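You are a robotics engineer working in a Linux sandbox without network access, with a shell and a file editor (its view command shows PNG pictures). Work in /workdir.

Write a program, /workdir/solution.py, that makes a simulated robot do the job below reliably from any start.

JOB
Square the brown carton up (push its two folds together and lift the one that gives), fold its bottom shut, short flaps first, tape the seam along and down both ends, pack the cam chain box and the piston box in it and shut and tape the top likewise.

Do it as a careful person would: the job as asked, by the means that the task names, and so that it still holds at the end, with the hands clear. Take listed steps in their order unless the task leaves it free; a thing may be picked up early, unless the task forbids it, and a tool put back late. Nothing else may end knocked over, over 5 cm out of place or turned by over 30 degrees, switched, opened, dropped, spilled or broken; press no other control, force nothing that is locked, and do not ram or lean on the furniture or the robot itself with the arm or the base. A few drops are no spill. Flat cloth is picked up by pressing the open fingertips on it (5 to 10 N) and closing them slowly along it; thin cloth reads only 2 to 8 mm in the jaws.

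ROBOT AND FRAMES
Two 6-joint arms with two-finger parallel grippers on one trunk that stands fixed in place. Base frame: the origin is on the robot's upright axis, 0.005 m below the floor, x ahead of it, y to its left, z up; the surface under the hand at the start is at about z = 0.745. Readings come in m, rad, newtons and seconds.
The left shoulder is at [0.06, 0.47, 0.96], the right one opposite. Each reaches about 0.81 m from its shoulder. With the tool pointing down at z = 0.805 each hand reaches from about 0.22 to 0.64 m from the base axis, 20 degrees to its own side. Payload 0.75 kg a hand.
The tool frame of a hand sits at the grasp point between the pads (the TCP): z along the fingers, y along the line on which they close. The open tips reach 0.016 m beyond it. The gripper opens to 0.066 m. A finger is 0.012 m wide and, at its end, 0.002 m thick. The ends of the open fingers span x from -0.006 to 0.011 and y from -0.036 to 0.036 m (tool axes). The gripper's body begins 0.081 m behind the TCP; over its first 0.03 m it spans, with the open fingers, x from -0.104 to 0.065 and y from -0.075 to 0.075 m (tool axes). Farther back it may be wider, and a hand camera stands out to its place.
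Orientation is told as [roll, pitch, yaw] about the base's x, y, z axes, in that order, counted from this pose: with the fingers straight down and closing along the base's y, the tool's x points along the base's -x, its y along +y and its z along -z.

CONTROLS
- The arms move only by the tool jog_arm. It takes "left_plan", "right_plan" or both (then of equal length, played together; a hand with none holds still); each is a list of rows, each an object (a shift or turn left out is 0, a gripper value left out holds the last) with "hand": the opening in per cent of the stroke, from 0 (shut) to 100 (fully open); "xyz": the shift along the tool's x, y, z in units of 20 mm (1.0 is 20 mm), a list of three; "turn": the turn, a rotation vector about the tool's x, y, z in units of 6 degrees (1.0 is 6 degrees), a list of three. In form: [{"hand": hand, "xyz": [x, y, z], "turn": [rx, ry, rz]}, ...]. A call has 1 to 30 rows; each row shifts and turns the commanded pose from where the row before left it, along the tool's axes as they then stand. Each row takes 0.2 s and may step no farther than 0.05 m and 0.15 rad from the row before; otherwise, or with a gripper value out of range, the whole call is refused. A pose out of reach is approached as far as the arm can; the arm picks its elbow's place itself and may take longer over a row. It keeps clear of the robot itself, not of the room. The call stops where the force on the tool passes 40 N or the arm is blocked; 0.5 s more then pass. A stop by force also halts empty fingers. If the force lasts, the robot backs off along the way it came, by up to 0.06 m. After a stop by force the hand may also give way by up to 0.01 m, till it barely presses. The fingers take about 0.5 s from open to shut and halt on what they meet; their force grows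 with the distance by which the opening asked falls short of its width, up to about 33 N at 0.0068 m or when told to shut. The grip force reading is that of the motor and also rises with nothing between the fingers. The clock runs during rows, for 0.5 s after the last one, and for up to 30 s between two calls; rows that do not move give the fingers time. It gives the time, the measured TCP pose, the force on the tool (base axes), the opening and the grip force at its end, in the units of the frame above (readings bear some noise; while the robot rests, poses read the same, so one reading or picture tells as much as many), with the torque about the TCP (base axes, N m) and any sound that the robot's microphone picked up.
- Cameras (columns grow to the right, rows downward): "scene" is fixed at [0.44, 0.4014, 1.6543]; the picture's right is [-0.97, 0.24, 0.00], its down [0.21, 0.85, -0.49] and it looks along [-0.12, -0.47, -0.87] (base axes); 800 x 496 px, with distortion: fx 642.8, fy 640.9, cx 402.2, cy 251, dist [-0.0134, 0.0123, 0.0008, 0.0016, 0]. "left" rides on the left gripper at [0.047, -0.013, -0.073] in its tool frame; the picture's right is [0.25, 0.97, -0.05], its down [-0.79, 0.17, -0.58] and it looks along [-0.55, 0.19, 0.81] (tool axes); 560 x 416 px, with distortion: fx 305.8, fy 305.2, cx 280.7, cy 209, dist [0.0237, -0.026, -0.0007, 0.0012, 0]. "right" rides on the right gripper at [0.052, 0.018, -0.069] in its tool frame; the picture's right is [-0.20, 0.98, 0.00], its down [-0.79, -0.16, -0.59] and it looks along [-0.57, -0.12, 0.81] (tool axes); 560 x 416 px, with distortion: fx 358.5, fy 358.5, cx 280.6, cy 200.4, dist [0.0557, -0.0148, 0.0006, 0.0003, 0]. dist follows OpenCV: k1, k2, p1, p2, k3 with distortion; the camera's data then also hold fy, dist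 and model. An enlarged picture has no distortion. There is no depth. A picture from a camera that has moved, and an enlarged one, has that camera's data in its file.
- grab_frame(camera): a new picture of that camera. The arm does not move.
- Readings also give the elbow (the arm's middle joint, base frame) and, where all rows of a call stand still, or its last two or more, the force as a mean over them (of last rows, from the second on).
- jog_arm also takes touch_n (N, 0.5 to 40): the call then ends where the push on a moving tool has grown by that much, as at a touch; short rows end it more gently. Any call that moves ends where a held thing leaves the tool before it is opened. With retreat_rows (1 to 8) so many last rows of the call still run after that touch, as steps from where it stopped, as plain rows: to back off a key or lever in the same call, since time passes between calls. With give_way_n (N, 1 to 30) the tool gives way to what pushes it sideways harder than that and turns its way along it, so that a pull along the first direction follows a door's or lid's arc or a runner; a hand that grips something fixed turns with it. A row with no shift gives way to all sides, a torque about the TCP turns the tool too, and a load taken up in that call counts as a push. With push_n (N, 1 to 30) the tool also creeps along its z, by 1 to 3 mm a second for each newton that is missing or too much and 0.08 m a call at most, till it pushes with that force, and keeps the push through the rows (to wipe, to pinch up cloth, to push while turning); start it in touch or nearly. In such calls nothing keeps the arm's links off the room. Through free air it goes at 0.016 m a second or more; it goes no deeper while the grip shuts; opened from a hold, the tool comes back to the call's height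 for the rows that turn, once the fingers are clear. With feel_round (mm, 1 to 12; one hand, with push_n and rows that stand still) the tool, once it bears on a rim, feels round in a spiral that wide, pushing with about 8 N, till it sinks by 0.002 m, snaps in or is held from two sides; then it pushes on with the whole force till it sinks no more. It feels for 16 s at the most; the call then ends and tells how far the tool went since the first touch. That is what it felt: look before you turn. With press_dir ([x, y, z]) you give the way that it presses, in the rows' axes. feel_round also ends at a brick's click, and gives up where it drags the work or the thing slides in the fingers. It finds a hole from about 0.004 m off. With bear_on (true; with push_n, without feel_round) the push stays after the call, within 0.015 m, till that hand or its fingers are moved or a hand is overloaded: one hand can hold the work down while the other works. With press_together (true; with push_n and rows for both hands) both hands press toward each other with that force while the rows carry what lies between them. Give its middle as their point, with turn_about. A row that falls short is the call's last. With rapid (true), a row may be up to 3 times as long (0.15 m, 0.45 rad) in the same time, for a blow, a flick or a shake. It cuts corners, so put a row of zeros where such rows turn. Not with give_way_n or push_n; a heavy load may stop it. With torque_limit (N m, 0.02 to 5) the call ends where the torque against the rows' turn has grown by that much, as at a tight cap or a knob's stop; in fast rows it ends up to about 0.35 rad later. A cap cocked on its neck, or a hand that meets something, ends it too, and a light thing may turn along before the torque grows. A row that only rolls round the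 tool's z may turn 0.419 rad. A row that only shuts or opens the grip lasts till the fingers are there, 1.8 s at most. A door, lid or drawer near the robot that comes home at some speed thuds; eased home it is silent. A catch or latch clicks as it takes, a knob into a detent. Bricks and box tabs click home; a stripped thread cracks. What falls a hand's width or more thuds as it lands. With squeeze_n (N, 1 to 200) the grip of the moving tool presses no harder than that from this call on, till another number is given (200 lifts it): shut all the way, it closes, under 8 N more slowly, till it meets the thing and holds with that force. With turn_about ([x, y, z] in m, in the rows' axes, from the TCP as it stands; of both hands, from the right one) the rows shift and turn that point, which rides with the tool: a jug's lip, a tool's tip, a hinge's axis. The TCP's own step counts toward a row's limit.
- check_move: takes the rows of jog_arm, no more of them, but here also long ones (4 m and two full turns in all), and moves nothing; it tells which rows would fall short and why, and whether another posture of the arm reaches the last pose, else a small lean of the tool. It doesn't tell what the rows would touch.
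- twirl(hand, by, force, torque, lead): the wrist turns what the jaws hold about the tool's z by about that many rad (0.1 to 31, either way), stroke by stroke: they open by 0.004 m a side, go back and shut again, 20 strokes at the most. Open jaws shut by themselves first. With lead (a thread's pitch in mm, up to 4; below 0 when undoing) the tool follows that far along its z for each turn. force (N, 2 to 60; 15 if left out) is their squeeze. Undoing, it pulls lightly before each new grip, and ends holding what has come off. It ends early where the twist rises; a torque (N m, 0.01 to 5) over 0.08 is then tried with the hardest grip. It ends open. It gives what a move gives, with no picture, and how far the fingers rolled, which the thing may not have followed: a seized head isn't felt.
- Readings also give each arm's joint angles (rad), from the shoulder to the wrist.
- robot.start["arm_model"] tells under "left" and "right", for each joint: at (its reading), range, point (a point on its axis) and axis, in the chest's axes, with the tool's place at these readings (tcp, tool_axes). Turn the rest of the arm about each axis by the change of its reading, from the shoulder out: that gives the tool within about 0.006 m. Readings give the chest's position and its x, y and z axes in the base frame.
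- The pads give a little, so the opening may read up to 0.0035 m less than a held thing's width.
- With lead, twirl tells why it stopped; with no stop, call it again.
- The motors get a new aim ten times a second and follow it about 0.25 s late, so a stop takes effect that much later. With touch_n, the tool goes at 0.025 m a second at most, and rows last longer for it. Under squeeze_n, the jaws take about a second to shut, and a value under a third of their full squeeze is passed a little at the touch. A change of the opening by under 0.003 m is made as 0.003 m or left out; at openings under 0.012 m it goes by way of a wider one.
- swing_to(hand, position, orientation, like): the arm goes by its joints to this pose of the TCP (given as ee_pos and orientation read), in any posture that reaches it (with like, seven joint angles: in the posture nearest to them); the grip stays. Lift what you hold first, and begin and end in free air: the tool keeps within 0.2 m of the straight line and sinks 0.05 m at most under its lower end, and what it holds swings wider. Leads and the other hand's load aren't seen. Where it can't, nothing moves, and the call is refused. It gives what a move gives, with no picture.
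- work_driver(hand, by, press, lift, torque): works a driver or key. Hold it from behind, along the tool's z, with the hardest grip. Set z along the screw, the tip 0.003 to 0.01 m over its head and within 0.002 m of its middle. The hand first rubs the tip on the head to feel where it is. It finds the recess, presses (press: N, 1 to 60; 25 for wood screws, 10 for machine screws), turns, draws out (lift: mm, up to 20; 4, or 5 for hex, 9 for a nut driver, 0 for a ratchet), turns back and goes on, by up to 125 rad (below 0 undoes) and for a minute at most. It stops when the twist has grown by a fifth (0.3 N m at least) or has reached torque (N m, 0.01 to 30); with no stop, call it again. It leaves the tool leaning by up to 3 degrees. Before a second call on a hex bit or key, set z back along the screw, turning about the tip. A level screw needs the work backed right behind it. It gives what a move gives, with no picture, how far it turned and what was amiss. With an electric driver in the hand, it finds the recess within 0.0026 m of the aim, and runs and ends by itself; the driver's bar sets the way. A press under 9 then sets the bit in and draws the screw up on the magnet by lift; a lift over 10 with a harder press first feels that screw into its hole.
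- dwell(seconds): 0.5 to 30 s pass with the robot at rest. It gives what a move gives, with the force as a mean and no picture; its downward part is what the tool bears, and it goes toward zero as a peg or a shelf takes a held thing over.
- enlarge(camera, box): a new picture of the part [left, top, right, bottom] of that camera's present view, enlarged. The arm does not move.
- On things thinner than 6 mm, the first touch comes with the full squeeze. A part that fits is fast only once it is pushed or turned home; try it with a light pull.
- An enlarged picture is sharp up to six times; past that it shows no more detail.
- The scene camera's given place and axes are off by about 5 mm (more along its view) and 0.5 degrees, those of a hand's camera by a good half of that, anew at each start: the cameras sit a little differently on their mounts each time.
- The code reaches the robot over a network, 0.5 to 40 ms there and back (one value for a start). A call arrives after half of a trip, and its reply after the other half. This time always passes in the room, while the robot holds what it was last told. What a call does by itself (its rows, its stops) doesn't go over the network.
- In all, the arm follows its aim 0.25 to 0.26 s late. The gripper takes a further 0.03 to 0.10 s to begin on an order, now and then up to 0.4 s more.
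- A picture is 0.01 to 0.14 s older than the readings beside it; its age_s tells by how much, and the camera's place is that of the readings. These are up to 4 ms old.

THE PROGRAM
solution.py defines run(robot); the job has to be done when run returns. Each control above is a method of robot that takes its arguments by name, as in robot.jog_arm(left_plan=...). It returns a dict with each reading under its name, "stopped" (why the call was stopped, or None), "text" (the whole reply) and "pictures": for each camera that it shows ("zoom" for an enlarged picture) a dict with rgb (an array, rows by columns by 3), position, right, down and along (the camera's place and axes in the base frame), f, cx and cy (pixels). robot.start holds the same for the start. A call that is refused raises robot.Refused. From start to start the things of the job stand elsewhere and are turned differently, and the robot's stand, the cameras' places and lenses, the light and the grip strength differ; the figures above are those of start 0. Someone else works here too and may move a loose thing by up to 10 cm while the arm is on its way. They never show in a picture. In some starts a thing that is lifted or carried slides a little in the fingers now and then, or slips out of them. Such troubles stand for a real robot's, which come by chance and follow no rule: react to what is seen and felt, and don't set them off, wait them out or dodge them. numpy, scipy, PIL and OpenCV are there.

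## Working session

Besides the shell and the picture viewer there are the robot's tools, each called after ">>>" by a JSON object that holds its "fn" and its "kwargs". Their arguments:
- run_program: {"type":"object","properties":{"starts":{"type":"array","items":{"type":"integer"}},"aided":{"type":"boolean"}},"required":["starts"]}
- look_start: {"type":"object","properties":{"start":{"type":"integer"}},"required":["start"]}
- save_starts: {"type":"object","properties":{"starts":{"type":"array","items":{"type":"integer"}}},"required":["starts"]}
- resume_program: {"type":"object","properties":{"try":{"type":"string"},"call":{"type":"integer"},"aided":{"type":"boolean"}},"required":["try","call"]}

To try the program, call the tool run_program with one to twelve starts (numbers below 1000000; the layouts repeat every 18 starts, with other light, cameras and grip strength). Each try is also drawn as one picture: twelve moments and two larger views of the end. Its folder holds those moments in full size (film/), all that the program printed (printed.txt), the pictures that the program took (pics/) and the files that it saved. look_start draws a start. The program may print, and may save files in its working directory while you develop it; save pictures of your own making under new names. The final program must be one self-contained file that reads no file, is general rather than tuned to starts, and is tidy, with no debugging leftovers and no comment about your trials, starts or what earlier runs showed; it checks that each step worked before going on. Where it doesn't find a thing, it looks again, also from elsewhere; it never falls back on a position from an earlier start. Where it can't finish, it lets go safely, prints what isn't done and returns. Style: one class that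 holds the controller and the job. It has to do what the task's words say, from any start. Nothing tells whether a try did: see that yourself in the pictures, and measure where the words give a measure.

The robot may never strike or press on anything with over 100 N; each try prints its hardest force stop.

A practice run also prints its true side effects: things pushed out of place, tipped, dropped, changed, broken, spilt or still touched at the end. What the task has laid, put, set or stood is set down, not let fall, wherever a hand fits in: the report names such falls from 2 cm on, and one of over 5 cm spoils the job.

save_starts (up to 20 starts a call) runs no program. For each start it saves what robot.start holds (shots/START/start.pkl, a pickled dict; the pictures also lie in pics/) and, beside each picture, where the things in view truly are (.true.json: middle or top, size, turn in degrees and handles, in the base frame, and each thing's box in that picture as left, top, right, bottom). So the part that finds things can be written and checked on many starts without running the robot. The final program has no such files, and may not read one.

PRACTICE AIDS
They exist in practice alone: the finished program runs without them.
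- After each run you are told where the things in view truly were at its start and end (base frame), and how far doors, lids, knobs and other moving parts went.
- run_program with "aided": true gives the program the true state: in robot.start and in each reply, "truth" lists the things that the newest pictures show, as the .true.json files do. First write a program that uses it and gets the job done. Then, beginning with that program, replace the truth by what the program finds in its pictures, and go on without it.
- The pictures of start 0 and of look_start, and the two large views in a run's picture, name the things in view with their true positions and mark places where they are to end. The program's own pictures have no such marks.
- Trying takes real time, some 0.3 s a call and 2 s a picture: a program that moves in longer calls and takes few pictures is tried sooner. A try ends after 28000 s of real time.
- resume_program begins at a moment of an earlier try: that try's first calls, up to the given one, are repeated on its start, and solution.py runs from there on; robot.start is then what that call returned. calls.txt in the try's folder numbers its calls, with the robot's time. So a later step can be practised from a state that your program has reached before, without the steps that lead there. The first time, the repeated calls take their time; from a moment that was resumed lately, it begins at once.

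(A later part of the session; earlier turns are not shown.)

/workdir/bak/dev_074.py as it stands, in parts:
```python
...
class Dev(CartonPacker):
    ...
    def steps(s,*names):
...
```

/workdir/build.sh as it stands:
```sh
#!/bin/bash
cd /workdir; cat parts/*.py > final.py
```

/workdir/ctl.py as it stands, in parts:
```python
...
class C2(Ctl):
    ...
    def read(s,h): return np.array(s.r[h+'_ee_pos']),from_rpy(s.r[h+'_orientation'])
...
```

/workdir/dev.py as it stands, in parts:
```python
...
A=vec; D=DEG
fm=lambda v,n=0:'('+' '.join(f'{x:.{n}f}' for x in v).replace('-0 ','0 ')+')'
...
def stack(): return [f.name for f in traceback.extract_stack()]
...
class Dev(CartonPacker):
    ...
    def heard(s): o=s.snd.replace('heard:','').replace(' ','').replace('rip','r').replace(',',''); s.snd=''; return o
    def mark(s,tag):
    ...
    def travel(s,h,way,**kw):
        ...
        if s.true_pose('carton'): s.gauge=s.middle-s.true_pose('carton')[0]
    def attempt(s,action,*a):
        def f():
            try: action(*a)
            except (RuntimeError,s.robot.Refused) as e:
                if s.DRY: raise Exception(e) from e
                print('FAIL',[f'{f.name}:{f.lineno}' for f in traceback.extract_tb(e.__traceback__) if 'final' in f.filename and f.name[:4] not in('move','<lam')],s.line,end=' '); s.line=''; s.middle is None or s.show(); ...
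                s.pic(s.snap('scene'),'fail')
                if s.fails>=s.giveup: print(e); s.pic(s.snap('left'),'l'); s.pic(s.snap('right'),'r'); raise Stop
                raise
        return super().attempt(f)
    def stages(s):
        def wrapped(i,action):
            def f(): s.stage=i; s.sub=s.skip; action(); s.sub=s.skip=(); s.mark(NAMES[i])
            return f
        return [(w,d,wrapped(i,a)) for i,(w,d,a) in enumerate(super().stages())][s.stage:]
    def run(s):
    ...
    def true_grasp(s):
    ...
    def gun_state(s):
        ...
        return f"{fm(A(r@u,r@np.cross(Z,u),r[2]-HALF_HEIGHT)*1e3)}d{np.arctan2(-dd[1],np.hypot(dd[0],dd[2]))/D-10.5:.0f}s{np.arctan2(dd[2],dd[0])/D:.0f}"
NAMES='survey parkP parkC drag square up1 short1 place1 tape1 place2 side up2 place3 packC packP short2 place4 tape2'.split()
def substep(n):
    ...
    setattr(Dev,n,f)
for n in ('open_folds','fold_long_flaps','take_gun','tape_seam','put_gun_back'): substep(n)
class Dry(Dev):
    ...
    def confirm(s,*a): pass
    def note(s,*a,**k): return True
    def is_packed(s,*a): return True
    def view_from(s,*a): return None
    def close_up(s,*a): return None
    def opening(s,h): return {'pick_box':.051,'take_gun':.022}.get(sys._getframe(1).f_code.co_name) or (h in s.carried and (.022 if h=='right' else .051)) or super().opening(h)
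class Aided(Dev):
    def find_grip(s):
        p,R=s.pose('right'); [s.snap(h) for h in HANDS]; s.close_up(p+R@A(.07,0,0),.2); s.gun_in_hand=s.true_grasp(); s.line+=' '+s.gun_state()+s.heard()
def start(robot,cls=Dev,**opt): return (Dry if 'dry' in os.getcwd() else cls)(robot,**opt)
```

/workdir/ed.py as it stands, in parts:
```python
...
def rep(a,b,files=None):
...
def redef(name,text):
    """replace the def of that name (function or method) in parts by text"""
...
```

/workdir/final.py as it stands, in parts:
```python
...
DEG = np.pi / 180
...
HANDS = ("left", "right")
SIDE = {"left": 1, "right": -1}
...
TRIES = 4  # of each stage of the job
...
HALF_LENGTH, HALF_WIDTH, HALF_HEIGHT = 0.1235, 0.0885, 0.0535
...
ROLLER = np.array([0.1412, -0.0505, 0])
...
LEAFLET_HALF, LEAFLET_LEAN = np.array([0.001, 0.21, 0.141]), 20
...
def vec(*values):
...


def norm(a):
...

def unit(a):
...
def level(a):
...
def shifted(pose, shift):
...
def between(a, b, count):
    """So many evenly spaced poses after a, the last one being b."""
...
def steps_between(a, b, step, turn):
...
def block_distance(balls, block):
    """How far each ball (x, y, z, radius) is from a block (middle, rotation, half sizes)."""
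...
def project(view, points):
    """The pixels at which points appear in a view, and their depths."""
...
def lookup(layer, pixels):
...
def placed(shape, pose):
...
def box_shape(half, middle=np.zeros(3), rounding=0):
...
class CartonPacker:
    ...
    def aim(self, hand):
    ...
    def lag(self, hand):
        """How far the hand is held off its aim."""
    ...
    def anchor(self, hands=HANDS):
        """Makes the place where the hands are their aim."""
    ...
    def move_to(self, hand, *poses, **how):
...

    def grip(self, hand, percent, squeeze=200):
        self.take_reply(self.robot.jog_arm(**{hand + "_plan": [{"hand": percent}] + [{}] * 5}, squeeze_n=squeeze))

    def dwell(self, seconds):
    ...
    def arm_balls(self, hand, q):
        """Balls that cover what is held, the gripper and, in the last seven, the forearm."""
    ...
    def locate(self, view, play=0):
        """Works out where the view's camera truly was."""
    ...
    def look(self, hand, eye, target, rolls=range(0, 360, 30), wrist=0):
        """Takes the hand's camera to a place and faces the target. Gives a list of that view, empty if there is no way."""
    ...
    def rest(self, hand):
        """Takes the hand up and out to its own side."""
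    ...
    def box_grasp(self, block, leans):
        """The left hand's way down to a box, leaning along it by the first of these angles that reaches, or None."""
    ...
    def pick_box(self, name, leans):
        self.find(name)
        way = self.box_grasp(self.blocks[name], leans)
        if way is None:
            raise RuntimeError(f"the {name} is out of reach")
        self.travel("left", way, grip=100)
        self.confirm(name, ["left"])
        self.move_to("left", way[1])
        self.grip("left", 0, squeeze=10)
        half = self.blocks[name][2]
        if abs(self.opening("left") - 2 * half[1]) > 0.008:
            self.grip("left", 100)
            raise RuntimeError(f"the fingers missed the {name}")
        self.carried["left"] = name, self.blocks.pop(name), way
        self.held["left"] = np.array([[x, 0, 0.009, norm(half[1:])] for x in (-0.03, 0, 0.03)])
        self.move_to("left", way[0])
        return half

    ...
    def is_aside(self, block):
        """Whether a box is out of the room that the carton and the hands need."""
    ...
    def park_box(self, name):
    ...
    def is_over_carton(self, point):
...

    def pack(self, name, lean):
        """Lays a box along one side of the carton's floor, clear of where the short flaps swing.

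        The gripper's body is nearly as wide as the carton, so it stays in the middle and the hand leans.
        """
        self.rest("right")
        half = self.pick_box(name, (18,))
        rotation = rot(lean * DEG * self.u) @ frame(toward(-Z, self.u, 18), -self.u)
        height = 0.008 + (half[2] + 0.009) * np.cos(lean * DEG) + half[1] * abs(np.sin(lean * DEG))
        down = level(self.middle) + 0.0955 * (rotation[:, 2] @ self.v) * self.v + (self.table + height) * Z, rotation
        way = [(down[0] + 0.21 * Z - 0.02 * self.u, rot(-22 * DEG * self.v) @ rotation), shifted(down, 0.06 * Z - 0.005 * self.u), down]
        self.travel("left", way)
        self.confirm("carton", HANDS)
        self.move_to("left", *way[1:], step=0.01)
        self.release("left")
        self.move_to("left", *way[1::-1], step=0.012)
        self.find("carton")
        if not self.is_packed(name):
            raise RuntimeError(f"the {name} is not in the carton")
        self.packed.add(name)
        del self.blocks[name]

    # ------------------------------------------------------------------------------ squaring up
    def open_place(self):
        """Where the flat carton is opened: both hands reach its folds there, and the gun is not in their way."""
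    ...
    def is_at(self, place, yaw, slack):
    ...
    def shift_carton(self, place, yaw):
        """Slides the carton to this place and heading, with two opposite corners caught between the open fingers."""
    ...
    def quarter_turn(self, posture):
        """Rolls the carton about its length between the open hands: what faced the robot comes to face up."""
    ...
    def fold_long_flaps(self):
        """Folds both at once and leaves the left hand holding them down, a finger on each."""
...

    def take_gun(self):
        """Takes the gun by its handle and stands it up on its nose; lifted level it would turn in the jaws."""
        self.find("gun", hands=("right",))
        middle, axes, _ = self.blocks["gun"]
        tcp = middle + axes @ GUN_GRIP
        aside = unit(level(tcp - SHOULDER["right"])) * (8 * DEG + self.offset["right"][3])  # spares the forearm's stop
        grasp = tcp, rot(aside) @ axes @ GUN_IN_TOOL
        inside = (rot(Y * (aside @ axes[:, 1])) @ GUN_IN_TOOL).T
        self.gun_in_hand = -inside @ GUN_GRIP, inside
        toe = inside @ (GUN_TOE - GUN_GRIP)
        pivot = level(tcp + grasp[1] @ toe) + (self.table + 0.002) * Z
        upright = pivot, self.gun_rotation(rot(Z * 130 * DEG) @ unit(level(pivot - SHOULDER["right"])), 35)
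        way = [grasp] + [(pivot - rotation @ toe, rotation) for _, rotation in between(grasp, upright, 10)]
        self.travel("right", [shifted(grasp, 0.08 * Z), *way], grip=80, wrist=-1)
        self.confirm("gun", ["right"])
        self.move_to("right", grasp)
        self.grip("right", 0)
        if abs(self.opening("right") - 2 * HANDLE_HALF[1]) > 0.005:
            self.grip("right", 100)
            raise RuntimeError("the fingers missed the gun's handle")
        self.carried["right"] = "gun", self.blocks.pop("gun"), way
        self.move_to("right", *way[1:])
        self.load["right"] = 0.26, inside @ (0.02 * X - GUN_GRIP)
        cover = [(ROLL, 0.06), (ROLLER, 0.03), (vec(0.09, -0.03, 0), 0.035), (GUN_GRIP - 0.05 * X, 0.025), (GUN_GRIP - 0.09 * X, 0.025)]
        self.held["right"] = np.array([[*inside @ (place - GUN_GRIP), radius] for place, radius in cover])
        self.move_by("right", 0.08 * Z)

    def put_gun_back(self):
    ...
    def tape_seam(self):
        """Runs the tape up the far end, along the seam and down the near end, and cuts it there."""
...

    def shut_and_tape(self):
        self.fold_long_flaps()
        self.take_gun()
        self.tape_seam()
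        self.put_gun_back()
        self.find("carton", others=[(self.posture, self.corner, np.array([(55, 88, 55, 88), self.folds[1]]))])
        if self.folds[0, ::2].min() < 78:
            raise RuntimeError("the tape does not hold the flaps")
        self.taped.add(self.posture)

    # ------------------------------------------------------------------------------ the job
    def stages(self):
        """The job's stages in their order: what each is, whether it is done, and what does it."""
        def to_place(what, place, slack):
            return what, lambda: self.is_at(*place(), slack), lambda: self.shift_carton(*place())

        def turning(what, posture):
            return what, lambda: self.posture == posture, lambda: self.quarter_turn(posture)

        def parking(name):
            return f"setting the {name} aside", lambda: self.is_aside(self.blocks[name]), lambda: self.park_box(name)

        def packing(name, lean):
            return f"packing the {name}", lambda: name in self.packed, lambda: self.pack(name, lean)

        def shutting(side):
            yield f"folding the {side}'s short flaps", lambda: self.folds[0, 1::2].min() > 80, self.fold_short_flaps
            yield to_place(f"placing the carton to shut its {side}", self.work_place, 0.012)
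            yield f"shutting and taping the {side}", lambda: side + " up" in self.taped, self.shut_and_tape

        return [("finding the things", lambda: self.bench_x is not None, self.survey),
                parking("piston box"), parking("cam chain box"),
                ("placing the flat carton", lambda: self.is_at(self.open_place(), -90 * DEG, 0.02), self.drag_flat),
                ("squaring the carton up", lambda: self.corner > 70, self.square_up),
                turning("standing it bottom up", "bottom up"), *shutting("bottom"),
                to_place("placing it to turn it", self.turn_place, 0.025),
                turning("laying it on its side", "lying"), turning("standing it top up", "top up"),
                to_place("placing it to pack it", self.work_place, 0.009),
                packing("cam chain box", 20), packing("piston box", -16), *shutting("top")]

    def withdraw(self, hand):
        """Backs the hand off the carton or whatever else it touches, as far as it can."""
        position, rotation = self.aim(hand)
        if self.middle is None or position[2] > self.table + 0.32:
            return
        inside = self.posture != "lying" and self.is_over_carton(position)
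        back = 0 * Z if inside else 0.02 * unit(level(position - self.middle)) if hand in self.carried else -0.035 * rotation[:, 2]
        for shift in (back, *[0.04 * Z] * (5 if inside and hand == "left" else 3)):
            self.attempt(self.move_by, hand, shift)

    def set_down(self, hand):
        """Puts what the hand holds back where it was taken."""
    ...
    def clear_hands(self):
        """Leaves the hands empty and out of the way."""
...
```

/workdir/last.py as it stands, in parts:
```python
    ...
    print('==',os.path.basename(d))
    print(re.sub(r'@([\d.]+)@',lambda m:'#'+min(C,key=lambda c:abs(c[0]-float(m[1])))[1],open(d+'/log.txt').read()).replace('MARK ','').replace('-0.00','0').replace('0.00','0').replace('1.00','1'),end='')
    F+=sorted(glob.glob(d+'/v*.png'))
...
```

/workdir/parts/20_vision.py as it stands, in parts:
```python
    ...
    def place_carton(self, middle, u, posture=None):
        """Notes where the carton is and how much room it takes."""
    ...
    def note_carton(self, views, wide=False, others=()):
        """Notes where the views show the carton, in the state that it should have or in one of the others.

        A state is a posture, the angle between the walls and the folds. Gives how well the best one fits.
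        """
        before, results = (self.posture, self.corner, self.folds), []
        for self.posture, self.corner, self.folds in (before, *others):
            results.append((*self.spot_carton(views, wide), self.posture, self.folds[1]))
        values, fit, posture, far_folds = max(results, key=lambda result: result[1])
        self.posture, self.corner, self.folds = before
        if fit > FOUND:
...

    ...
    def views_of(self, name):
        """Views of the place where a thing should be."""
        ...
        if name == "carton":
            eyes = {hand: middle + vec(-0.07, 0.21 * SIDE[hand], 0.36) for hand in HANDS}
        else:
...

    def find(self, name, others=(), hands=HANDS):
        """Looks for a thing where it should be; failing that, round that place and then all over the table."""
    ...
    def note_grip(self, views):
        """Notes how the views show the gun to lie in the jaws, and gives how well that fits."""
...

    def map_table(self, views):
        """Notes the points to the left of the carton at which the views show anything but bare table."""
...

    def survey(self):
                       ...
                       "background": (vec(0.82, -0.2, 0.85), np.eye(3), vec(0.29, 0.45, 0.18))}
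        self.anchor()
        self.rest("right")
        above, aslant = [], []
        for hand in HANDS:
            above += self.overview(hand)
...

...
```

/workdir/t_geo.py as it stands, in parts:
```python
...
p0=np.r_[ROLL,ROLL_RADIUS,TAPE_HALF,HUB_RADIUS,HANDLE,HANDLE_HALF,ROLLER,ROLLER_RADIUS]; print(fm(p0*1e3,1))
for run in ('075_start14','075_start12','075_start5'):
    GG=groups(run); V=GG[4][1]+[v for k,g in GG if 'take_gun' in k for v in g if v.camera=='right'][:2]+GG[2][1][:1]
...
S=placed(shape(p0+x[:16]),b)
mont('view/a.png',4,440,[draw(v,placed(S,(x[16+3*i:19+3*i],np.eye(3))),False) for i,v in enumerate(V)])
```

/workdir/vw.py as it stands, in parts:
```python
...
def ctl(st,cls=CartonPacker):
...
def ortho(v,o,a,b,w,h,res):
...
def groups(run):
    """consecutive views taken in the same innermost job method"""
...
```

```bash
cd /workdir && python3 - <<'E'
from ed import *
rep("eyes = {hand: middle + vec(-0.07, 0.21 * SIDE[hand], 0.36) for hand in HANDS}",
    "eyes = {hand: middle - 0.25 * SIDE[hand] * self.u - 0.07 * self.v + 0.32 * Z for hand in HANDS}")
rep('''        before, results = (self.posture, self.corner, self.folds), []
''','''        before, results = (self.posture, self.corner, self.folds), []
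        if self.folds[0, ::2].max() > 30 and self.posture not in self.taped:  # long flaps spring back
            others = [(*before[:2], np.array([(fold, self.folds[0, 1], fold, self.folds[0, 3]), self.folds[1]])) for fold in (15, 50, 70, 90)]
''')
rep('''    def map_table(self''','''    def tape_shows(self, views):
        """For places along the seam and down both ends: how much more orange than the card beside them they look."""
        places = [(along, 0) for along in np.linspace(-0.11, 0.11, 12)] + [(end, down) for end in (-HALF_LENGTH, HALF_LENGTH) for down in (0.013, 0.028)]
        contrasts = []
        for along, down in places:
            out = np.sign(along) * self.u if down else Z
            points = self.middle + along * self.u + (HALF_HEIGHT - down) * Z + np.outer((-0.006, 0.006, -0.045, 0.045), self.v)
            seen = []
            for view in views:
                pixels = project(view, points)[0]
                if unit(view.eye - points[0]) @ out > 0.25 and lookup(view.clear, pixels).all():
                    red, _, blue = np.log(lookup(cv2.blur(view.rgb, (3, 3)), pixels).T + 12.0)
                    seen.append((red - blue)[:2].min() - (red - blue)[2:].mean())
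            contrasts.append(max(seen, default=np.nan))
        return vec(*contrasts)

    def map_table(self''')
redef('shut_and_tape','''
    def shut_and_tape(self):
        self.fold_long_flaps()
        self.take_gun()
        self.tape_seam()
        self.put_gun_back()
        if (self.tape_shows(self.find("carton")) < 0.1).any():
            raise RuntimeError("the tape does not run all along the seam and down both ends")
        self.taped.add(self.posture)
        self.folds[0] = 90
        self.place_carton(self.middle, self.u)
''')
rep('''    def grip(self, hand, percent''','''    def ease_down(self, hand, pose):
        """Lowers the open hand round a thing bit by bit, and stops if a finger lands on it."""
        for step in between(self.aim(hand), pose, steps_between(self.aim(hand), pose, 0.012, 0.1)):
            self.move_to(hand, step)
            if self.lag(hand)[2] > 0.008:
                raise RuntimeError("a finger has landed on something")

    def grip(self, hand, percent''')
rep('''        self.confirm(name, ["left"])
        self.move_to("left", way[1])
        self.grip("left", 0, squeeze=10)
        half = self.blocks[name][2]
''','''        half = self.blocks[name][2]
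        self.move_to("left", shifted(way[1], (half[2] + 0.014) * way[1][1][:, 2] / way[1][1][2, 2]))
        self.confirm(name, ["left"])
        self.ease_down("left", way[1])
        self.grip("left", 0, squeeze=10)
''')
rep('''        self.confirm("gun", ["right"])
        self.move_to("right", grasp)
''','''        self.move_to("right", shifted(way[0], 0.043 * Z))
        self.confirm("gun", ["right"])
        self.ease_down("right", way[0])
''')
rep('''    def take_gun(self):
        """Takes the gun by its handle and stands it up on its nose; lifted level it would turn in the jaws."""
        self.find("gun", hands=("right",))
        middle, axes, _ = self.blocks["gun"]
''','''    def gun_way(self, block):
        """The hand's way from the lying gun's handle till it stands on its nose; lifted level it would turn in the jaws."""
        middle, axes, _ = block
''')
rep('''        way = [grasp] + [(pivot - rotation @ toe, rotation) for _, rotation in between(grasp, upright, 10)]
        self.travel("right", [shifted(grasp, 0.08 * Z), *way], grip=80, wrist=-1)
''','''        return [grasp] + [(pivot - rotation @ toe, rotation) for _, rotation in between(grasp, upright, 10)]

    def take_gun(self):
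        self.find("gun", hands=("right",))
        way = self.gun_way(self.blocks["gun"])
        inside = self.gun_in_hand[1]
        self.travel("right", [shifted(way[0], 0.08 * Z), *way], grip=80, wrist=-1)
''')
rep('''        self.rest("right")
        half = self.pick_box(name, (18,))
''','''        self.rest("right")
        half = self.pick_box(name, (18,))
''')
rep('''    def pack(self, name, lean):
        """Lays a box''','''    def lay_in(self, name, lean):
        """Lays a box''')
rep('''        self.find("carton")
        if not self.is_packed(name):
            raise RuntimeError(f"the {name} is not in the carton")
''','''        self.find("carton")

    def pack(self, name, lean):
        if not self.is_packed(name):
            self.lay_in(name, lean)
            if not self.is_packed(name):
                raise RuntimeError(f"the {name} is not in the carton")
''')
redef('stages','''
    def stages(self):
        """The job's stages in their order, each a list of steps: its preparations and last its aim.

        A step is what it is called, whether it is done, and what does it.
        """
        def placing(place, slack):
            return "placing the carton", lambda: self.is_at(*place(), slack), lambda: self.shift_carton(*place())

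        def turning(what, posture):
            return what, lambda: self.posture == posture, lambda: self.quarter_turn(posture)

        def parking(name):
            return f"setting the {name} aside", lambda: self.is_aside(self.blocks[name]), lambda: self.park_box(name)

        def packing(name, lean):
            yield f"fetching the {name}", lambda: self.box_grasp(self.blocks[name], (18,)), lambda: self.park_box(name)
            yield f"packing the {name}", lambda: name in self.packed, lambda: self.pack(name, lean)

        def folding(side):
            return f"folding the {side}'s short flaps", lambda: self.folds[0, 1::2].min() > 82, self.fold_short_flaps

        def taping(side):
            return f"shutting and taping the {side}", lambda: side + " up" in self.taped, self.shut_and_tape

        flat = "placing the flat carton", lambda: self.corner > 5 or self.is_at(self.open_place(), -90 * DEG, 0.02), self.drag_flat
        return [[("finding the things", lambda: self.bench_x is not None, self.survey)],
                [parking("piston box")],
                [parking("cam chain box")],
                [flat, ("squaring the carton up", lambda: self.corner > 70, self.square_up)],
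                [turning("standing it bottom up", "bottom up")],
                [folding("bottom")],
                [folding("bottom"), placing(self.work_place, 0.012), taping("bottom")],
                [placing(self.turn_place, 0.025), turning("laying it on its side", "lying")],
                [turning("standing it top up", "top up")],
                [placing(self.work_place, 0.009), *packing("cam chain box", 20)],
                [placing(self.work_place, 0.015), *packing("piston box", -16)],
                [folding("top")],
                [folding("top"), placing(self.work_place, 0.015), taping("top")]]
''')
redef('run','''
    def work_through(self, steps):
        """Does a stage, starting again from what is seen after any trouble. Tells whether its aim was reached."""
        tries, reached = [0] * len(steps), steps[-1][1]
        while not reached() and tries[-1] < TRIES:
            due = next(k for k, (_, done, _) in enumerate(steps) if tries[k] < TRIES and not done())
            tries[due] += 1
            if not self.attempt(steps[due][2]):
                self.clear_hands()
                if self.bench_x is not None:
                    self.attempt(self.find, "carton")
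        return reached()

    def run(self):
        left_over = [steps[-1][0] for steps in itertools.dropwhile(self.work_through, self.stages())]
        self.clear_hands()
        print("Not done: " + "; ".join(left_over) + "." if left_over else "The carton is packed and taped.")
''')
rep('''        self.anchor()
        for hand in ("right", "left"):
            self.withdraw(hand)''','''        self.dwell(1)
        self.anchor()
        for hand in ("right", "left"):
            self.withdraw(hand)''')
rep('''        def wrapped(i,action):
            def f(): s.stage=i; s.sub=s.skip; action(); s.sub=s.skip=(); s.mark(NAMES[i])
            return f
        return [(w,d,wrapped(i,a)) for i,(w,d,a) in enumerate(super().stages())][s.stage:]''','''        def wrapped(i,action,tag):
            def f(): s.stage=i; s.sub=s.skip; action(); s.sub=s.skip=(); s.mark(tag)
            return f
        return [[(w,d,wrapped(i,a,NAMES[i] if a==S[-1][2] else w.split()[0])) for w,d,a in S] for i,S in enumerate(super().stages())][s.stage:]''')
rep("NAMES='survey parkP parkC drag square up1 short1 place1 tape1 place2 side up2 place3 packC packP short2 place4 tape2'","NAMES='survey parkP parkC square up1 short1 tape1 side up2 packC packP short2 tape2'")
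rep("    def is_packed(s,*a): return True\n","    def is_packed(s,n): s.views_of('carton'); s.flip=not getattr(s,'flip',0); return not s.flip\n    def tape_shows(s,V): return np.ones(1)\n    def look(s,h,*a):\n        r=super().look(h,*a)\n        if not r: s.low['nolook.'+h[0]]=0\n        return r\n")
s=open('dev.py').read(); a=s.index("class Aided"); b=s.index("def start(")
s=s[:a]+s[b:]
s=s.replace("    def attempt(s,","""    def note_grip(s,V):
        f=super().note_grip(V); H=s.gun_in_hand; s.line+=f' {f*100:.0f}'+s.gun_state()+s.heard()
        if s.T('gun'):
            T=s.true_grasp(); e=H[0]+H[1]@ROLLER-T[0]-T[1]@ROLLER
            if abs(e).max()>.007: s.line+='E'+fm(e*1e3)
        return f
    def tape_shows(s,V): r=super().tape_shows(V); s.line+=' tape'+fm(r*100); return r
    def attempt(s,""")
s=s.replace("""        return f"{fm(A(r@u,r@np.cross(Z,u),r[2]-HALF_HEIGHT)*1e3)}d{np.arctan2(-dd[1],np.hypot(dd[0],dd[2]))/D-10.5:.0f}s{np.arctan2(dd[2],dd[0])/D:.0f}\"""",
"""        d,w=np.arctan2(-dd[1],np.hypot(dd[0],dd[2]))/D-10.5,np.arctan2(dd[2],dd[0])/D
        return fm(A(r@u,r@np.cross(Z,u),r[2]-HALF_HEIGHT)*1e3)+(f'd{d:.0f}s{w:.0f}' if max(abs(d),abs(w))>5 else '')""")
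open('dev.py','w').write(s)
E
cat > solution.py <<'E'
import sys; sys.path.insert(0,'/workdir')
from dev import *
def run(robot): start(robot,giveup=6).run()
E
python3 dry.py 075; python3 - <<'E'
from vw import *
for run in ('075_start5','075_start12','075_start14'):
    GG=groups(run)
    for k,g in GG:
        if 'find' in k and k[k.index('find')-1]=='shut_and_tape' or k[-2]=='fold_long_flaps': print(k[-2],fm(ctl(g[-1].st).tape_shows(g)*100))
v=max(GG[1][1]+GG[3][1],key=lambda v:lookup(v.clear,project(v,placed(box_shape(LEAFLET_HALF*.8),g[0].st['blocks']['leaflet'])[0][:,0])[0]).sum()*(v.camera!='scene')/norm(v.eye-g[0].st['blocks']['leaflet'][0]))
c=ctl(g[0].st); c.locate(v); m,R,_=c.blocks['leaflet']; cv2.imwrite('view/a.png',ortho(v,m-.019*R[:,0],-R[:,1],-R[:,2],.21,.145,.0005))
E
```

```text
075_start12 FAILED RuntimeError('a move leads out of reach') ['move_by:649', 'move_to:646', 'move:642']
075_start14 FAILED RuntimeError('a move leads out of reach') ['move_by:649', 'move_to:646', 'move:642']
075_start5 FAILED RuntimeError('a move leads out of reach') ['move_by:649', 'move_to:646', 'move:642']
fold_long_flaps (0 nan nan -6 -1 -2 -4 -4 -8 -2 -1 0 nan nan nan nan)
views_of (-7 6 19 29 38 52 57 59 64 65 70 76 nan nan nan nan)
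fold_long_flaps (7 nan nan -17 -16 -29 -19 -4 11 26 77 78 nan nan nan nan)
views_of (-7 3 17 31 43 49 55 60 60 66 71 77 nan nan nan nan)
fold_long_flaps (-7 nan -3 -1 -5 -5 -2 -2 -1 -1 -1 1 nan nan -2 nan)
views_of (88 85 83 76 68 55 51 53 56 63 64 66 114 115 nan nan)
fold_long_flaps (4 nan nan -24 -26 -38 75 75 72 71 71 69 nan nan nan nan)
views_of (87 84 83 76 66 58 50 53 59 65 65 67 112 110 nan nan)
fold_long_flaps (-3 nan nan 4 -3 -3 -3 -1 -3 0 -1 0 nan nan nan nan)
views_of (nan nan 15 25 36 45 49 49 51 60 81 86 nan nan nan nan)
fold_long_flaps (-1 nan -1 -3 -5 -6 -5 -5 -2 -2 -1 -3 nan nan nan nan)
views_of (93 97 11 25 35 42 48 51 48 59 68 78 nan nan nan nan)
```

View /workdir/view/a.png

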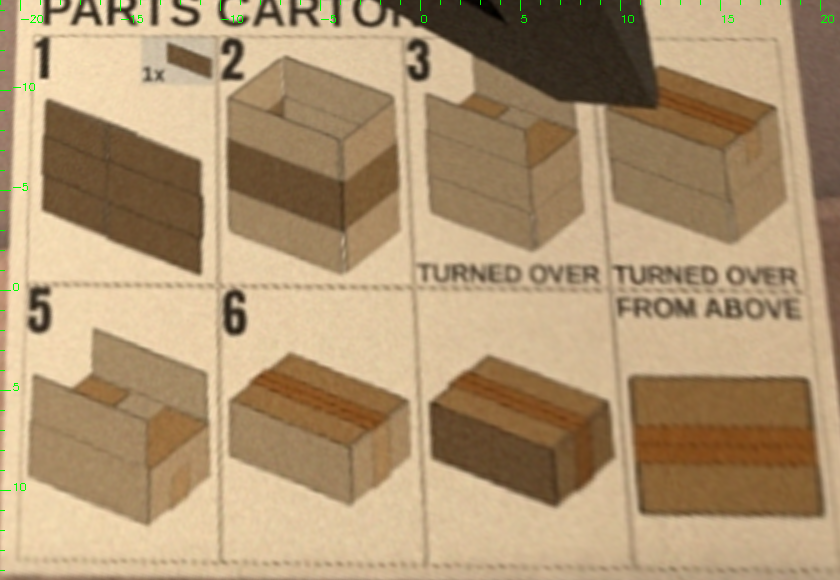

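```bash
cd /workdir && python3 - <<'E'
from ed import *
rep('''                    red, _, blue = np.log(lookup(cv2.blur(view.rgb, (3, 3)), pixels).T + 12.0)
                    seen.append((red - blue)[:2].min() - (red - blue)[2:].mean())
''','''                    colours = np.log(lookup(cv2.blur(view.rgb, (3, 3)), pixels) + 12.0)
                    red, _, blue = (colours[:2] - colours[2:].mean(0)).T
                    seen.append((red + abs(blue)).min())
''')
rep("how much more orange than the card beside them they look.","how much more orange or shiny than the card beside them they are.")
rep("if s.DRY: raise Exception(e) from e","if 'withdraw' in stack() and 'reach' in str(e): raise\n                if s.DRY: raise Exception(e) from e")
E
python3 dry.py 075; cp -r parts bak/parts_076
```

```text
075_start12 ok parkC  l.cam:5 l.left:-105;open_folds  r.gun:-6;up1  l.left:-34;take_gun  r.gun:-30;tape_seam  l.Fm:6;put_gun_back  r.gun:-25;side  l.left:3;up2  l.left:-4;packC  l.left:-96 l.cam:5 l.Fm:-5;packP  l.piston:4 l.Fm:4;take_gun  r.gun:-30;put_gun_back  r.gun:-25;end  l.Fm:-25
075_start14 ok parkP  l.piston:4;parkC  l.cam:5 l.left:-71;up1  l.left:-38;fold_long_flaps  l.Ft:2;take_gun  r.gun:-31;put_gun_back  r.gun:-25;side  l.left:3;up2  l.left:-4;packC  l.left:-75 l.cam:5 l.Fm:-4;packP  l.piston:4 l.Fm:5;short2  r.Ft:-2;take_gun  r.gun:-31;put_gun_back  r.gun:-25;end  l.Fm:-39
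075_start5 ok parkP  l.piston:4;parkC  l.cam:5 l.left:-71;open_folds  r.gun:0;up1  l.left:-13;take_gun  r.gun:-31;put_gun_back  r.right:4 r.gun:-24;side  l.left:3;up2  l.left:-5;packC  l.left:-75 l.cam:5 l.Fm:-5;packP  l.piston:4 l.Fm:4;short2  r.Ft:3;take_gun  r.gun:-31;put_gun_back  r.right:4 r.gun:-24;end  l.Fm:-15
```

```bash
cd /workdir && python3 - <<'E'
from ed import *
redef('withdraw','''
    def withdraw(self, hand):
        """Backs the hand off the carton or whatever else it is close to."""
        position, rotation = self.aim(hand)
        inside = self.posture != "lying" and self.is_over_carton(position)
        back = 0.04 * Z if inside else 0.02 * unit(level(position - self.middle)) if hand in self.carried else -0.035 * rotation[:, 2]
        for shift in (back, *[0.04 * Z] * 5):
            balls = self.arm_balls(hand, self.goal[hand])
            if min(block_distance(balls, block).min() for block in self.blocks.values()) > 0.02 or not self.attempt(self.move_by, hand, shift):
                return
''')
rep('''        for hand in ("right", "left"):
            self.withdraw(hand)''','''        if self.middle is not None:
            self.withdraw("right")
            self.withdraw("left")''')
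E
python3 dry.py 075_start5 | cut -c1-60
```

```text
075_start5 ok parkP  l.piston:4;parkC  l.cam:5 l.left:-71;op
```

>>> {"fn": "run_program", "kwargs": {"starts": [0,1,2,3], "aided": true}}

```text
start 0: the program ran to its end; ended at 473 s after 257 calls; force stops 2, the hardest at 40 N; side effects: towel tub was pushed out of place; chain box was dropped, not set down; cam chain box was let fall 5 cm into its place; picture: runs/076_start0/film.png
truly, at the start (base frame, m): brown carton middle [0.364, -0.133, 0.747], turned -97.0 degrees; cam chain box middle [0.354, 0.149, 0.759], turned -94.0 degrees; brown carton inside top [0.32, -0.128, 0.834], turned -97.0 degrees; piston box middle [0.491, 0.141, 0.77], turned 86.0 degrees; brown carton back wall middle [0.345, -0.302, 0.757], turned to 178.0 degrees (shut 90.0, open 0.0); brown carton back bottom flap middle [0.251, -0.291, 0.757], turned to 0.0 degrees (shut 90.0, open 0.0); brown carton back top flap middle [0.438, -0.313, 0.757], turned to 0.0 degrees (shut 90.0, open 0.0); brown carton left wall middle [0.368, -0.098, 0.754], turned to 2.0 degrees (shut 90.0, open 0.0); brown carton front bottom flap middle [0.271, -0.122, 0.747], turned to 0.0 degrees (shut 90.0, open 0.0); brown carton front top flap middle [0.458, -0.144, 0.747], turned to 0.0 degrees (shut 90.0, open 0.0); brown carton left bottom flap middle [0.279, -0.087, 0.754], turned to 0.0 degrees (shut 90.0, open 0.0); brown carton left top flap middle [0.458, -0.108, 0.754], turned to 0.0 degrees (shut 90.0, open 0.0); red tape gun middle [0.394, -0.51, 0.774], turned 25.0 degrees; carton leaflet middle [0.67, -0.22, 0.878], turned -119.0 degrees
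truly, at the end (base frame, m): brown carton middle [0.364, -0.133, 0.747], turned -97.0 degrees; cam chain box middle [0.353, 0.161, 0.759], turned -92.0 degrees; brown carton inside top [0.32, -0.128, 0.834], turned -97.0 degrees; red tape gun middle [0.394, -0.51, 0.774], turned 25.0 degrees; blue work t-shirt middle [0.473, -0.783, 0.791], its own corners (two of the hem, then the upper outer ends) [[0.414, -0.872, 0.747], [0.437, -0.844, 0.747], [0.495, -0.885, 0.776], [0.481, -0.882, 0.749]], the middle of its top edge [0.504, -0.729, 0.824], 12% lying open
truly, parts that move: brown carton back wall turns from 90 (shut) to 0 (open) degrees: 178 at the start, 178 to 178 on the way, 178 at the end; brown carton back bottom flap turns from 90 (shut) to 0 (open) degrees: 0 at the start, 0 to 0 on the way, 0 at the end; brown carton back top flap turns from 90 (shut) to 0 (open) degrees: 0 at the start, 0 to 0 on the way, 0 at the end; brown carton left wall turns from 90 (shut) to 0 (open) degrees: 2 at the start, 2 to 2 on the way, 2 at the end; brown carton front bottom flap turns from 90 (shut) to 0 (open) degrees: 0 at the start, 0 to 0 on the way, 0 at the end; brown carton front top flap turns from 90 (shut) to 0 (open) degrees: 0 at the start, 0 to 0 on the way, 0 at the end; brown carton left bottom flap turns from 90 (shut) to 0 (open) degrees: 0 at the start, 0 to 0 on the way, 0 at the end; brown carton left top flap turns from 90 (shut) to 0 (open) degrees: 0 at the start, 0 to 0 on the way, 0 at the end

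start 1: the program ran to its end; ended at 353 s after 199 calls; force stops 0; side effects: none; picture: runs/076_start1/film.png
truly, at the start (base frame, m): brown carton middle [0.497, -0.258, 0.749], turned -125.0 degrees; cam chain box middle [0.376, 0.102, 0.76], turned 91.0 degrees; brown carton inside top [0.461, -0.232, 0.835], turned -125.0 degrees; piston box middle [0.536, 0.017, 0.772], turned 150.0 degrees; brown carton back bottom flap middle [0.322, -0.342, 0.758], turned to 0.0 degrees (shut 90.0, open 0.0); brown carton back wall middle [0.399, -0.397, 0.758], turned to 178.0 degrees (shut 90.0, open 0.0); brown carton front bottom flap middle [0.42, -0.204, 0.749], turned to 0.0 degrees (shut 90.0, open 0.0); brown carton left bottom flap middle [0.444, -0.177, 0.755], turned to 0.0 degrees (shut 90.0, open 0.0); brown carton left wall middle [0.517, -0.229, 0.755], turned to 2.0 degrees (shut 90.0, open 0.0); brown carton back top flap middle [0.475, -0.451, 0.758], turned to 0.0 degrees (shut 90.0, open 0.0); brown carton front top flap middle [0.573, -0.312, 0.749], turned to 0.0 degrees (shut 90.0, open 0.0); brown carton left top flap middle [0.591, -0.282, 0.755], turned to 0.0 degrees (shut 90.0, open 0.0)
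truly, at the end (base frame, m): brown carton middle [0.497, -0.258, 0.749], turned -125.0 degrees; cam chain box middle [0.364, 0.026, 0.76], turned 92.0 degrees; brown carton inside top [0.461, -0.232, 0.835], turned -125.0 degrees; piston box middle [0.519, 0.209, 0.772], turned 110.0 degrees; red tape gun middle [0.448, -0.693, 0.776], turned 27.0 degrees; brown carton back wall middle [0.399, -0.397, 0.758], turned to 178.0 degrees (shut 90.0, open 0.0); brown carton back top flap middle [0.475, -0.451, 0.758], turned to 0.0 degrees (shut 90.0, open 0.0); brown carton right bottom flap middle [0.305, -0.373, 0.752], turned to -0.0 degrees (shut 90.0, open 0.0); brown carton back bottom flap middle [0.322, -0.342, 0.758], turned to 0.0 degrees (shut 90.0, open 0.0)
truly, parts that move: brown carton back bottom flap turns from 90 (shut) to 0 (open) degrees: 0 at the start, 0 to 0 on the way, 0 at the end; brown carton back wall turns from 90 (shut) to 0 (open) degrees: 178 at the start, 178 to 178 on the way, 178 at the end; brown carton front bottom flap turns from 90 (shut) to 0 (open) degrees: 0 at the start, 0 to 0 on the way, 0 at the end; brown carton left bottom flap turns from 90 (shut) to 0 (open) degrees: 0 at the start, 0 to 0 on the way, 0 at the end; brown carton left wall turns from 90 (shut) to 0 (open) degrees: 2 at the start, 2 to 2 on the way, 2 at the end; brown carton back top flap turns from 90 (shut) to 0 (open) degrees: 0 at the start, 0 to 0 on the way, 0 at the end; brown carton front top flap turns from 90 (shut) to 0 (open) degrees: 0 at the start, 0 to 0 on the way, 0 at the end; brown carton left top flap turns from 90 (shut) to 0 (open) degrees: 0 at the start, 0 to 0 on the way, 0 at the end

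start 2: the program crashed; ended at 158 s after 77 calls; force stops 0; side effects: none; picture: runs/076_start2/film.png
truly, at the start (base frame, m): cam chain box middle [0.333, 0.177, 0.754], turned -95.0 degrees; brown carton inside top [0.251, -0.161, 0.829], turned -87.0 degrees; piston box middle [0.464, 0.18, 0.765], turned -123.0 degrees; brown carton front top flap middle [0.389, -0.153, 0.742], turned to 0.0 degrees (shut 90.0, open 0.0); brown carton left top flap middle [0.383, -0.119, 0.749], turned to 0.0 degrees (shut 90.0, open 0.0); brown carton back top flap middle [0.398, -0.323, 0.752], turned to 0.0 degrees (shut 90.0, open 0.0); brown carton left wall middle [0.293, -0.123, 0.749], turned to 2.0 degrees (shut 90.0, open 0.0); brown carton back wall middle [0.304, -0.328, 0.752], turned to 178.0 degrees (shut 90.0, open 0.0); brown carton right top flap middle [0.396, -0.358, 0.745], turned to -0.0 degrees (shut 90.0, open 0.0); brown carton right wall middle [0.306, -0.363, 0.745], turned to 2.0 degrees (shut 90.0, open 0.0); brown carton front bottom flap middle [0.202, -0.163, 0.742], turned to 0.0 degrees (shut 90.0, open 0.0); brown carton left bottom flap middle [0.204, -0.128, 0.749], turned to 0.0 degrees (shut 90.0, open 0.0); brown carton back bottom flap middle [0.211, -0.333, 0.752], turned to 0.0 degrees (shut 90.0, open 0.0); brown carton right bottom flap middle [0.216, -0.368, 0.745], turned to -0.0 degrees (shut 90.0, open 0.0); carton leaflet middle [0.682, -0.118, 0.873], turned -84.0 degrees; red tape gun middle [0.464, -0.524, 0.769], turned 9.0 degrees
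truly, at the end (base frame, m): brown carton middle [0.295, -0.158, 0.742], turned -87.0 degrees; cam chain box middle [0.333, 0.177, 0.754], turned -95.0 degrees; brown carton inside top [0.251, -0.161, 0.829], turned -87.0 degrees; piston box middle [0.464, 0.18, 0.765], turned -123.0 degrees; red tape gun middle [0.464, -0.524, 0.769], turned 9.0 degrees; blue work t-shirt middle [0.533, -0.749, 0.786], its own corners (two of the hem, then the upper outer ends) [[0.485, -0.845, 0.742], [0.505, -0.814, 0.742], [0.567, -0.848, 0.771], [0.553, -0.846, 0.744]], the middle of its top edge [0.558, -0.692, 0.819], 12% lying open; brown carton right bottom flap middle [0.216, -0.368, 0.745], turned to -0.0 degrees (shut 90.0, open 0.0); brown carton back wall middle [0.304, -0.328, 0.752], turned to 178.0 degrees (shut 90.0, open 0.0); brown carton back bottom flap middle [0.211, -0.333, 0.752], turned to 0.0 degrees (shut 90.0, open 0.0)
truly, parts that move: brown carton front top flap turns from 90 (shut) to 0 (open) degrees: 0 at the start, 0 to 0 on the way, 0 at the end; brown carton left top flap turns from 90 (shut) to 0 (open) degrees: 0 at the start, 0 to 0 on the way, 0 at the end; brown carton back top flap turns from 90 (shut) to 0 (open) degrees: 0 at the start, 0 to 0 on the way, 0 at the end; brown carton left wall turns from 90 (shut) to 0 (open) degrees: 2 at the start, 2 to 2 on the way, 2 at the end; brown carton back wall turns from 90 (shut) to 0 (open) degrees: 178 at the start, 178 to 178 on the way, 178 at the end; brown carton right top flap turns from 90 (shut) to 0 (open) degrees: -0 at the start, -0 to -0 on the way, -0 at the end; brown carton right wall turns from 90 (shut) to 0 (open) degrees: 2 at the start, 2 to 2 on the way, 2 at the end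; brown carton front bottom flap turns from 90 (shut) to 0 (open) degrees: 0 at the start, 0 to 0 on the way, 0 at the end
Traceback (most recent call last):
  File "solution.py", line 3, in run
    def run(robot): start(robot,giveup=6).run()
                    ~~~~~~~~~~~~~~~~~~~~~~~~~^^
  File "/workdir/dev.py", line 126, in run
    try: super().run(); s.mark('end')
         ~~~~~~~~~~~^^
  File "/workdir/final.py", line 1682, in run
    left_over = [steps[-1][0] for steps in itertools.dropwhile(self.work_through, self.stages())]
                                           ~~~~~~~~~~~~~~~~~~~^^^^^^^^^^^^^^^^^^^^^^^^^^^^^^^^^^
  File "/workdir/final.py", line 1675, in work_through
    if not self.attempt(steps[due][2]):
           ~~~~~~~~~~~~^^^^^^^^^^^^^^^
  File "/workdir/dev.py", line 119, in attempt
    return super().attempt(f)
           ~~~~~~~~~~~~~~~^^^
  File "/workdir/final.py", line 1663, in attempt
    action(*arguments)
    ~~~~~~^^^^^^^^^^^^
  File "/workdir/dev.py", line 111, in f
    try: action(*a)
         ~~~~~~^^^^
  File "/workdir/dev.py", line 122, in f
    def f(): s.stage=i; s.sub=s.skip; action(); s.sub=s.skip=(); s.mark(tag)
                                      ~~~~~~^^
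  File "/workdir/final.py", line 1117, in survey
    self.take_stock(above, aslant)
    ~~~~~~~~~~~~~~~^^^^^^^^^^^^^^^
  File "/workdir/dev.py", line 100, in take_stock
    t=time.process_time(); super().take_stock(*a); s.line+=f' x{s.bench_x*1e3:.0f} z{s.table*1e3:.0f} {time.process_time()-t:.0f}s'
                           ~~~~~~~~~~~~~~~~~~^^^^
  File "/workdir/final.py", line 1140, in take_stock
    if block_distance(outermost + vec(self.bench_x, 0, self.table, 0.025), self.blocks.get("leaflet") or self.blocks["background"]).min() > 0:
                                                                                                         ~~~~~~~~~~~^^^^^^^^^^^^^^
KeyError: 'background'

start 3: the program ran to its end; ended at 1420 s after 689 calls; force stops 0; side effects: none; picture: runs/076_start3/film.png
truly, at the start (base frame, m): brown carton middle [0.43, -0.106, 0.733], turned -80.0 degrees; cam chain box middle [0.368, 0.182, 0.745], turned -74.0 degrees; brown carton inside top [0.386, -0.114, 0.82], turned -80.0 degrees; piston box middle [0.574, 0.228, 0.756], turned -116.0 degrees; brown carton left wall middle [0.424, -0.071, 0.74], turned to 2.0 degrees (shut 90.0, open 0.0); brown carton left bottom flap middle [0.335, -0.087, 0.74], turned to 0.0 degrees (shut 90.0, open 0.0); brown carton front bottom flap middle [0.338, -0.123, 0.733], turned to 0.0 degrees (shut 90.0, open 0.0); brown carton left top flap middle [0.512, -0.055, 0.74], turned to 0.0 degrees (shut 90.0, open 0.0); brown carton front top flap middle [0.522, -0.089, 0.733], turned to 0.0 degrees (shut 90.0, open 0.0); brown carton back wall middle [0.46, -0.273, 0.743], turned to 178.0 degrees (shut 90.0, open 0.0); brown carton back bottom flap middle [0.368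, -0.29, 0.743], turned to 0.0 degrees (shut 90.0, open 0.0); brown carton back top flap middle [0.552, -0.256, 0.743], turned to 0.0 degrees (shut 90.0, open 0.0); red tape gun middle [0.442, -0.512, 0.761], turned 15.0 degrees
truly, at the end (base frame, m): brown carton middle [0.463, -0.014, 0.784], turned -49.0 degrees; red tape gun middle [0.452, -0.512, 0.761], turned 15.0 degrees
truly, parts that move: brown carton left wall turns from 90 (shut) to 0 (open) degrees: 2 at the start, 2 to 130.7 on the way, 87.9 at the end; brown carton left bottom flap turns from 90 (shut) to 0 (open) degrees: 0 at the start, 0 to 150.1 on the way, 89.7 at the end; brown carton front bottom flap turns from 90 (shut) to 0 (open) degrees: 0 at the start, 0 to 90.3 on the way, 90 at the end; brown carton left top flap turns from 90 (shut) to 0 (open) degrees: 0 at the start, 0 to 153.2 on the way, 93.5 at the end; brown carton front top flap turns from 90 (shut) to 0 (open) degrees: 0 at the start, -0.4 to 90.4 on the way, 90.3 at the end; brown carton back wall turns from 90 (shut) to 0 (open) degrees: 178 at the start, 49.3 to 178 on the way, 92.1 at the end; brown carton back bottom flap turns from 90 (shut) to 0 (open) degrees: 0 at the start, 0 to 90.3 on the way, 90 at the end; brown carton back top flap turns from 90 (shut) to 0 (open) degrees: 0 at the start, -2.6 to 90.3 on the way, 90.2 at the end
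```

```bash
cd /workdir && sed -i "s/.replace('MARK ','')/.replace('MARK ','').replace(' (the readings are from after the stop); the commanded pose is now the measured one','').replace('Trouble: ','  > ').replace(\"', '\",' ')/" last.py && python3 last.py 076 5 380
```

```text
== 076_start0
survey #81 w2 b[0 0 0 0] t[0 - 0 0]  car81 car91(-6 -4 0 -0) gun87(-9 -3 0 -1) cam91(-3 -5 0 0) pis88(-3 -6 1 -0) lea56 x395 z745 11s  
parkP #102   pis90(4 -2 1 -1) pis93  
FAIL ['park_box:1210 play:610']  cam70(3 -1 0 -1) cam90    l(1 0 1)4N r(0 -1 0)5N  
  > a move was stopped (stopped in row 9 (left hand): the force on the tool passed its limit at 40 N).
FAIL ['park_box:1210 play:610']  car88(0 0 0 -1) cam79(4 -1 0 -0) cam90    l(0 -1 -0)10N r(0 0 0)2N  
  > a move was stopped (stopped in row 9 (left hand): the held thing left the tool; the commanded pose is now the measured one).
FAIL ['park_box:1210 play:610']  car88(0 0 0 -1) cam77(3 0 0 -0) cam89    l(1 0 0)2N r(0 0 0)2N  
  > a move was stopped (stopped in row 9 (left hand): the held thing left the tool; the commanded pose is now the measured one).
FAIL ['park_box:1210 play:610']  car87(0 0 0 -1) cam78(3 -1 0 -1) cam90    l(0 0 0)4N r(0 0 0)3N  
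  > a move was stopped (stopped in row 9 (left hand): the force on the tool passed its limit at 40 N).
Not done: setting the cam chain box aside; squaring the carton up; standing it bottom up; folding the bottom's short flaps; shutting and taping the bottom; laying it on its side; standing it top up; packing the cam chain box; packing the piston box; folding the top's short flaps; shutting and taping the top.
end #257   car85(0 0 0 -1)  
== 076_start1
survey #80 w2 b[0 0 0 0] t[0 0 0 0]  car84 car92(2 1 1 0) gun82(3 2 1 -0) cam89(1 1 1 -0) pis88(0 2 1 1) lea69 x395 z748 10s  
parkP #101   pis89(-1 1 0 0) pis91  
FAIL ['park_box:1206 pick_box:1164 confirm:1040']  cam76(-1 -1 0 0) cam94    l(1 1 2)14N r(0 0 0)1N  
  > the cam chain box is no longer where it was.
FAIL ['park_box:1206 pick_box:1164 confirm:1040']  car88(1 -1 0 0) cam65(-15 30 39 0) cam70    l(0 -1 -1)6N r(0 0 -0)6N  
  > the cam chain box is no longer where it was.
FAIL ['park_box:1206 pick_box:1164 confirm:1040']  car89(0 0 0 0) cam53(-10 27 12 1) cam54    l(0 2 0)15N r(-1 -2 -2)4N  
  > the cam chain box is no longer where it was.
FAIL ['park_box:1206 pick_box:1169']  car88(0 0 0 1) cam56(-10 4 12 1) cam50    l(2 3 0)7N r(0 -1 -1)6N  
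  > the fingers missed the cam chain box.
Not done: setting the cam chain box aside; squaring the carton up; standing it bottom up; folding the bottom's short flaps; shutting and taping the bottom; laying it on its side; standing it top up; packing the cam chain box; packing the piston box; folding the top's short flaps; shutting and taping the top.
end #199   car89(0 0 0 1)  
== 076_start2
== 076_start3
survey #81 w2 b[0 0 0 0] t[0 0 0 0]  car90 car92(2 4 4 0) gun89(4 4 4 0) cam88(0 3 4 0) pis85(-1 4 5 1) lea72 x395 z736 10s  
parkC #100   cam85(-2 -1 0 0) cam92  
placing #120   car88 car89(-29 58 0 -9)  
placing #138   car80 car88(-1 0 0 0)  
open_folds #170 w93  car88  
square #186 w77  car96(-1 -1 -1 0)(77 0 1 1 0)  
up1 #211 w91  car94 car91 car33(-2 -1 1 0)(91 1 0 -1 -1)  
short1 #231 w90 b[92 90 0 0] t[0 0 1 0]  car96 car89 car76(-2 0 1 1)(90 1 93 0 94)  
placing #252 w88  car91 car89(-1 1 1 0)(88 0 93 0 94)  
fold_long_flaps #276 b[92 90 90 90] t[0 0 0 2]  car91 car81 car58 car53 car71 car81(-2 -1 1 0)(88 90 90 90 90)  
take_gun #293   gun89(1 0 0 -0) gun91  
tape_seam #360 t[0 0 0 1]  82(167 5 20)d-1s8 79(136 10 -43)d1s10r 74(135 3 -13)d1s11r 78(130 3 23)d1s11 81(110 -1 11)d0s10r 81(-149 6 18)d-0s10rrrrrrrrrr 76(-138 5 -13)d-1s9E(3 1 -12) 74(-138 12 -11)d-2s9E(2 0 -11) 78(-137 12 -12)d-2s8r 76(-136 10 -39)d-2s7rE(2 1 -8) 82(-148 12 -31)d-2s8 snap 
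put_gun_back #367    
tape1 #376   car83 car39 car59 car62 car83(-1 -1 1 0)(88 90 90 90 90) tape(64 62 65 64 65 65 67 66 79 108 121 92 93 95 32 35)  
placing #396   car81 car83(-3 -1 1 0)(88 90 90 90 90)  
side #416 b[90 90 90 90]  car83 car92 car54(-2 -1 0 1)(92 0 1 1 -1)  
up2 #437   car89 car89 car54(-2 -1 1 0)(92 2 0 0 -1)  
placing #459   car95 car93(-1 0 1 -0)(92 2 0 0 -1)  
packC #499   cam90(-5 -2 0 0) cam91 car75 car90(-1 0 1 -0)(92 2 0 -1 -0)  
packP #535   pis91(-3 0 1 2) pis78 car71 car87(-1 0 1 0)(92 2 0 -1 -0)  
short2 #554 t[94 89 0 1]  car89 car90 car69(-1 -1 1 0)(92 1 92 0 96)  
fold_long_flaps #576 t[94 90 90 90]  car86 car77 car49 car46 car61 car77(-2 -1 1 -0)(92 90 90 90 90)  
take_gun #593   gun90(1 1 0 1) gun92  
tape_seam #665 t[94 91 90 90]  85(167 6 30)d-1s7E(3 -2 -7) 75(137 9 -43)d1s9r 77(138 4 -11)d1s10r 79(129 0 24)d0s9 83(107 -2 11)d0s9r 83(-148 2 16)d0s8rrrrrrrrrr 78(-135 3 -10)d-1s8E(1 3 -7) 79(-136 5 -10)d-2s7rE(1 3 -9) 76(-136 7 -39)d-3s6 80(-136 4 -43)d-5s6E(3 1 -12) 82(-136 11 -42)d-5s5rE(3 1 -14) 83(-147 17 -27)d-6s6E(3 0 -8) snap 
put_gun_back #672    
tape2 #680   car80 car42 car59 car57 car80(-1 0 1 0)(92 90 90 90 90) tape(65 64 64 67 70 67 70 81 103 111 92 65 85 79 28 40)  
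The carton is packed and taped.
end #689    
```

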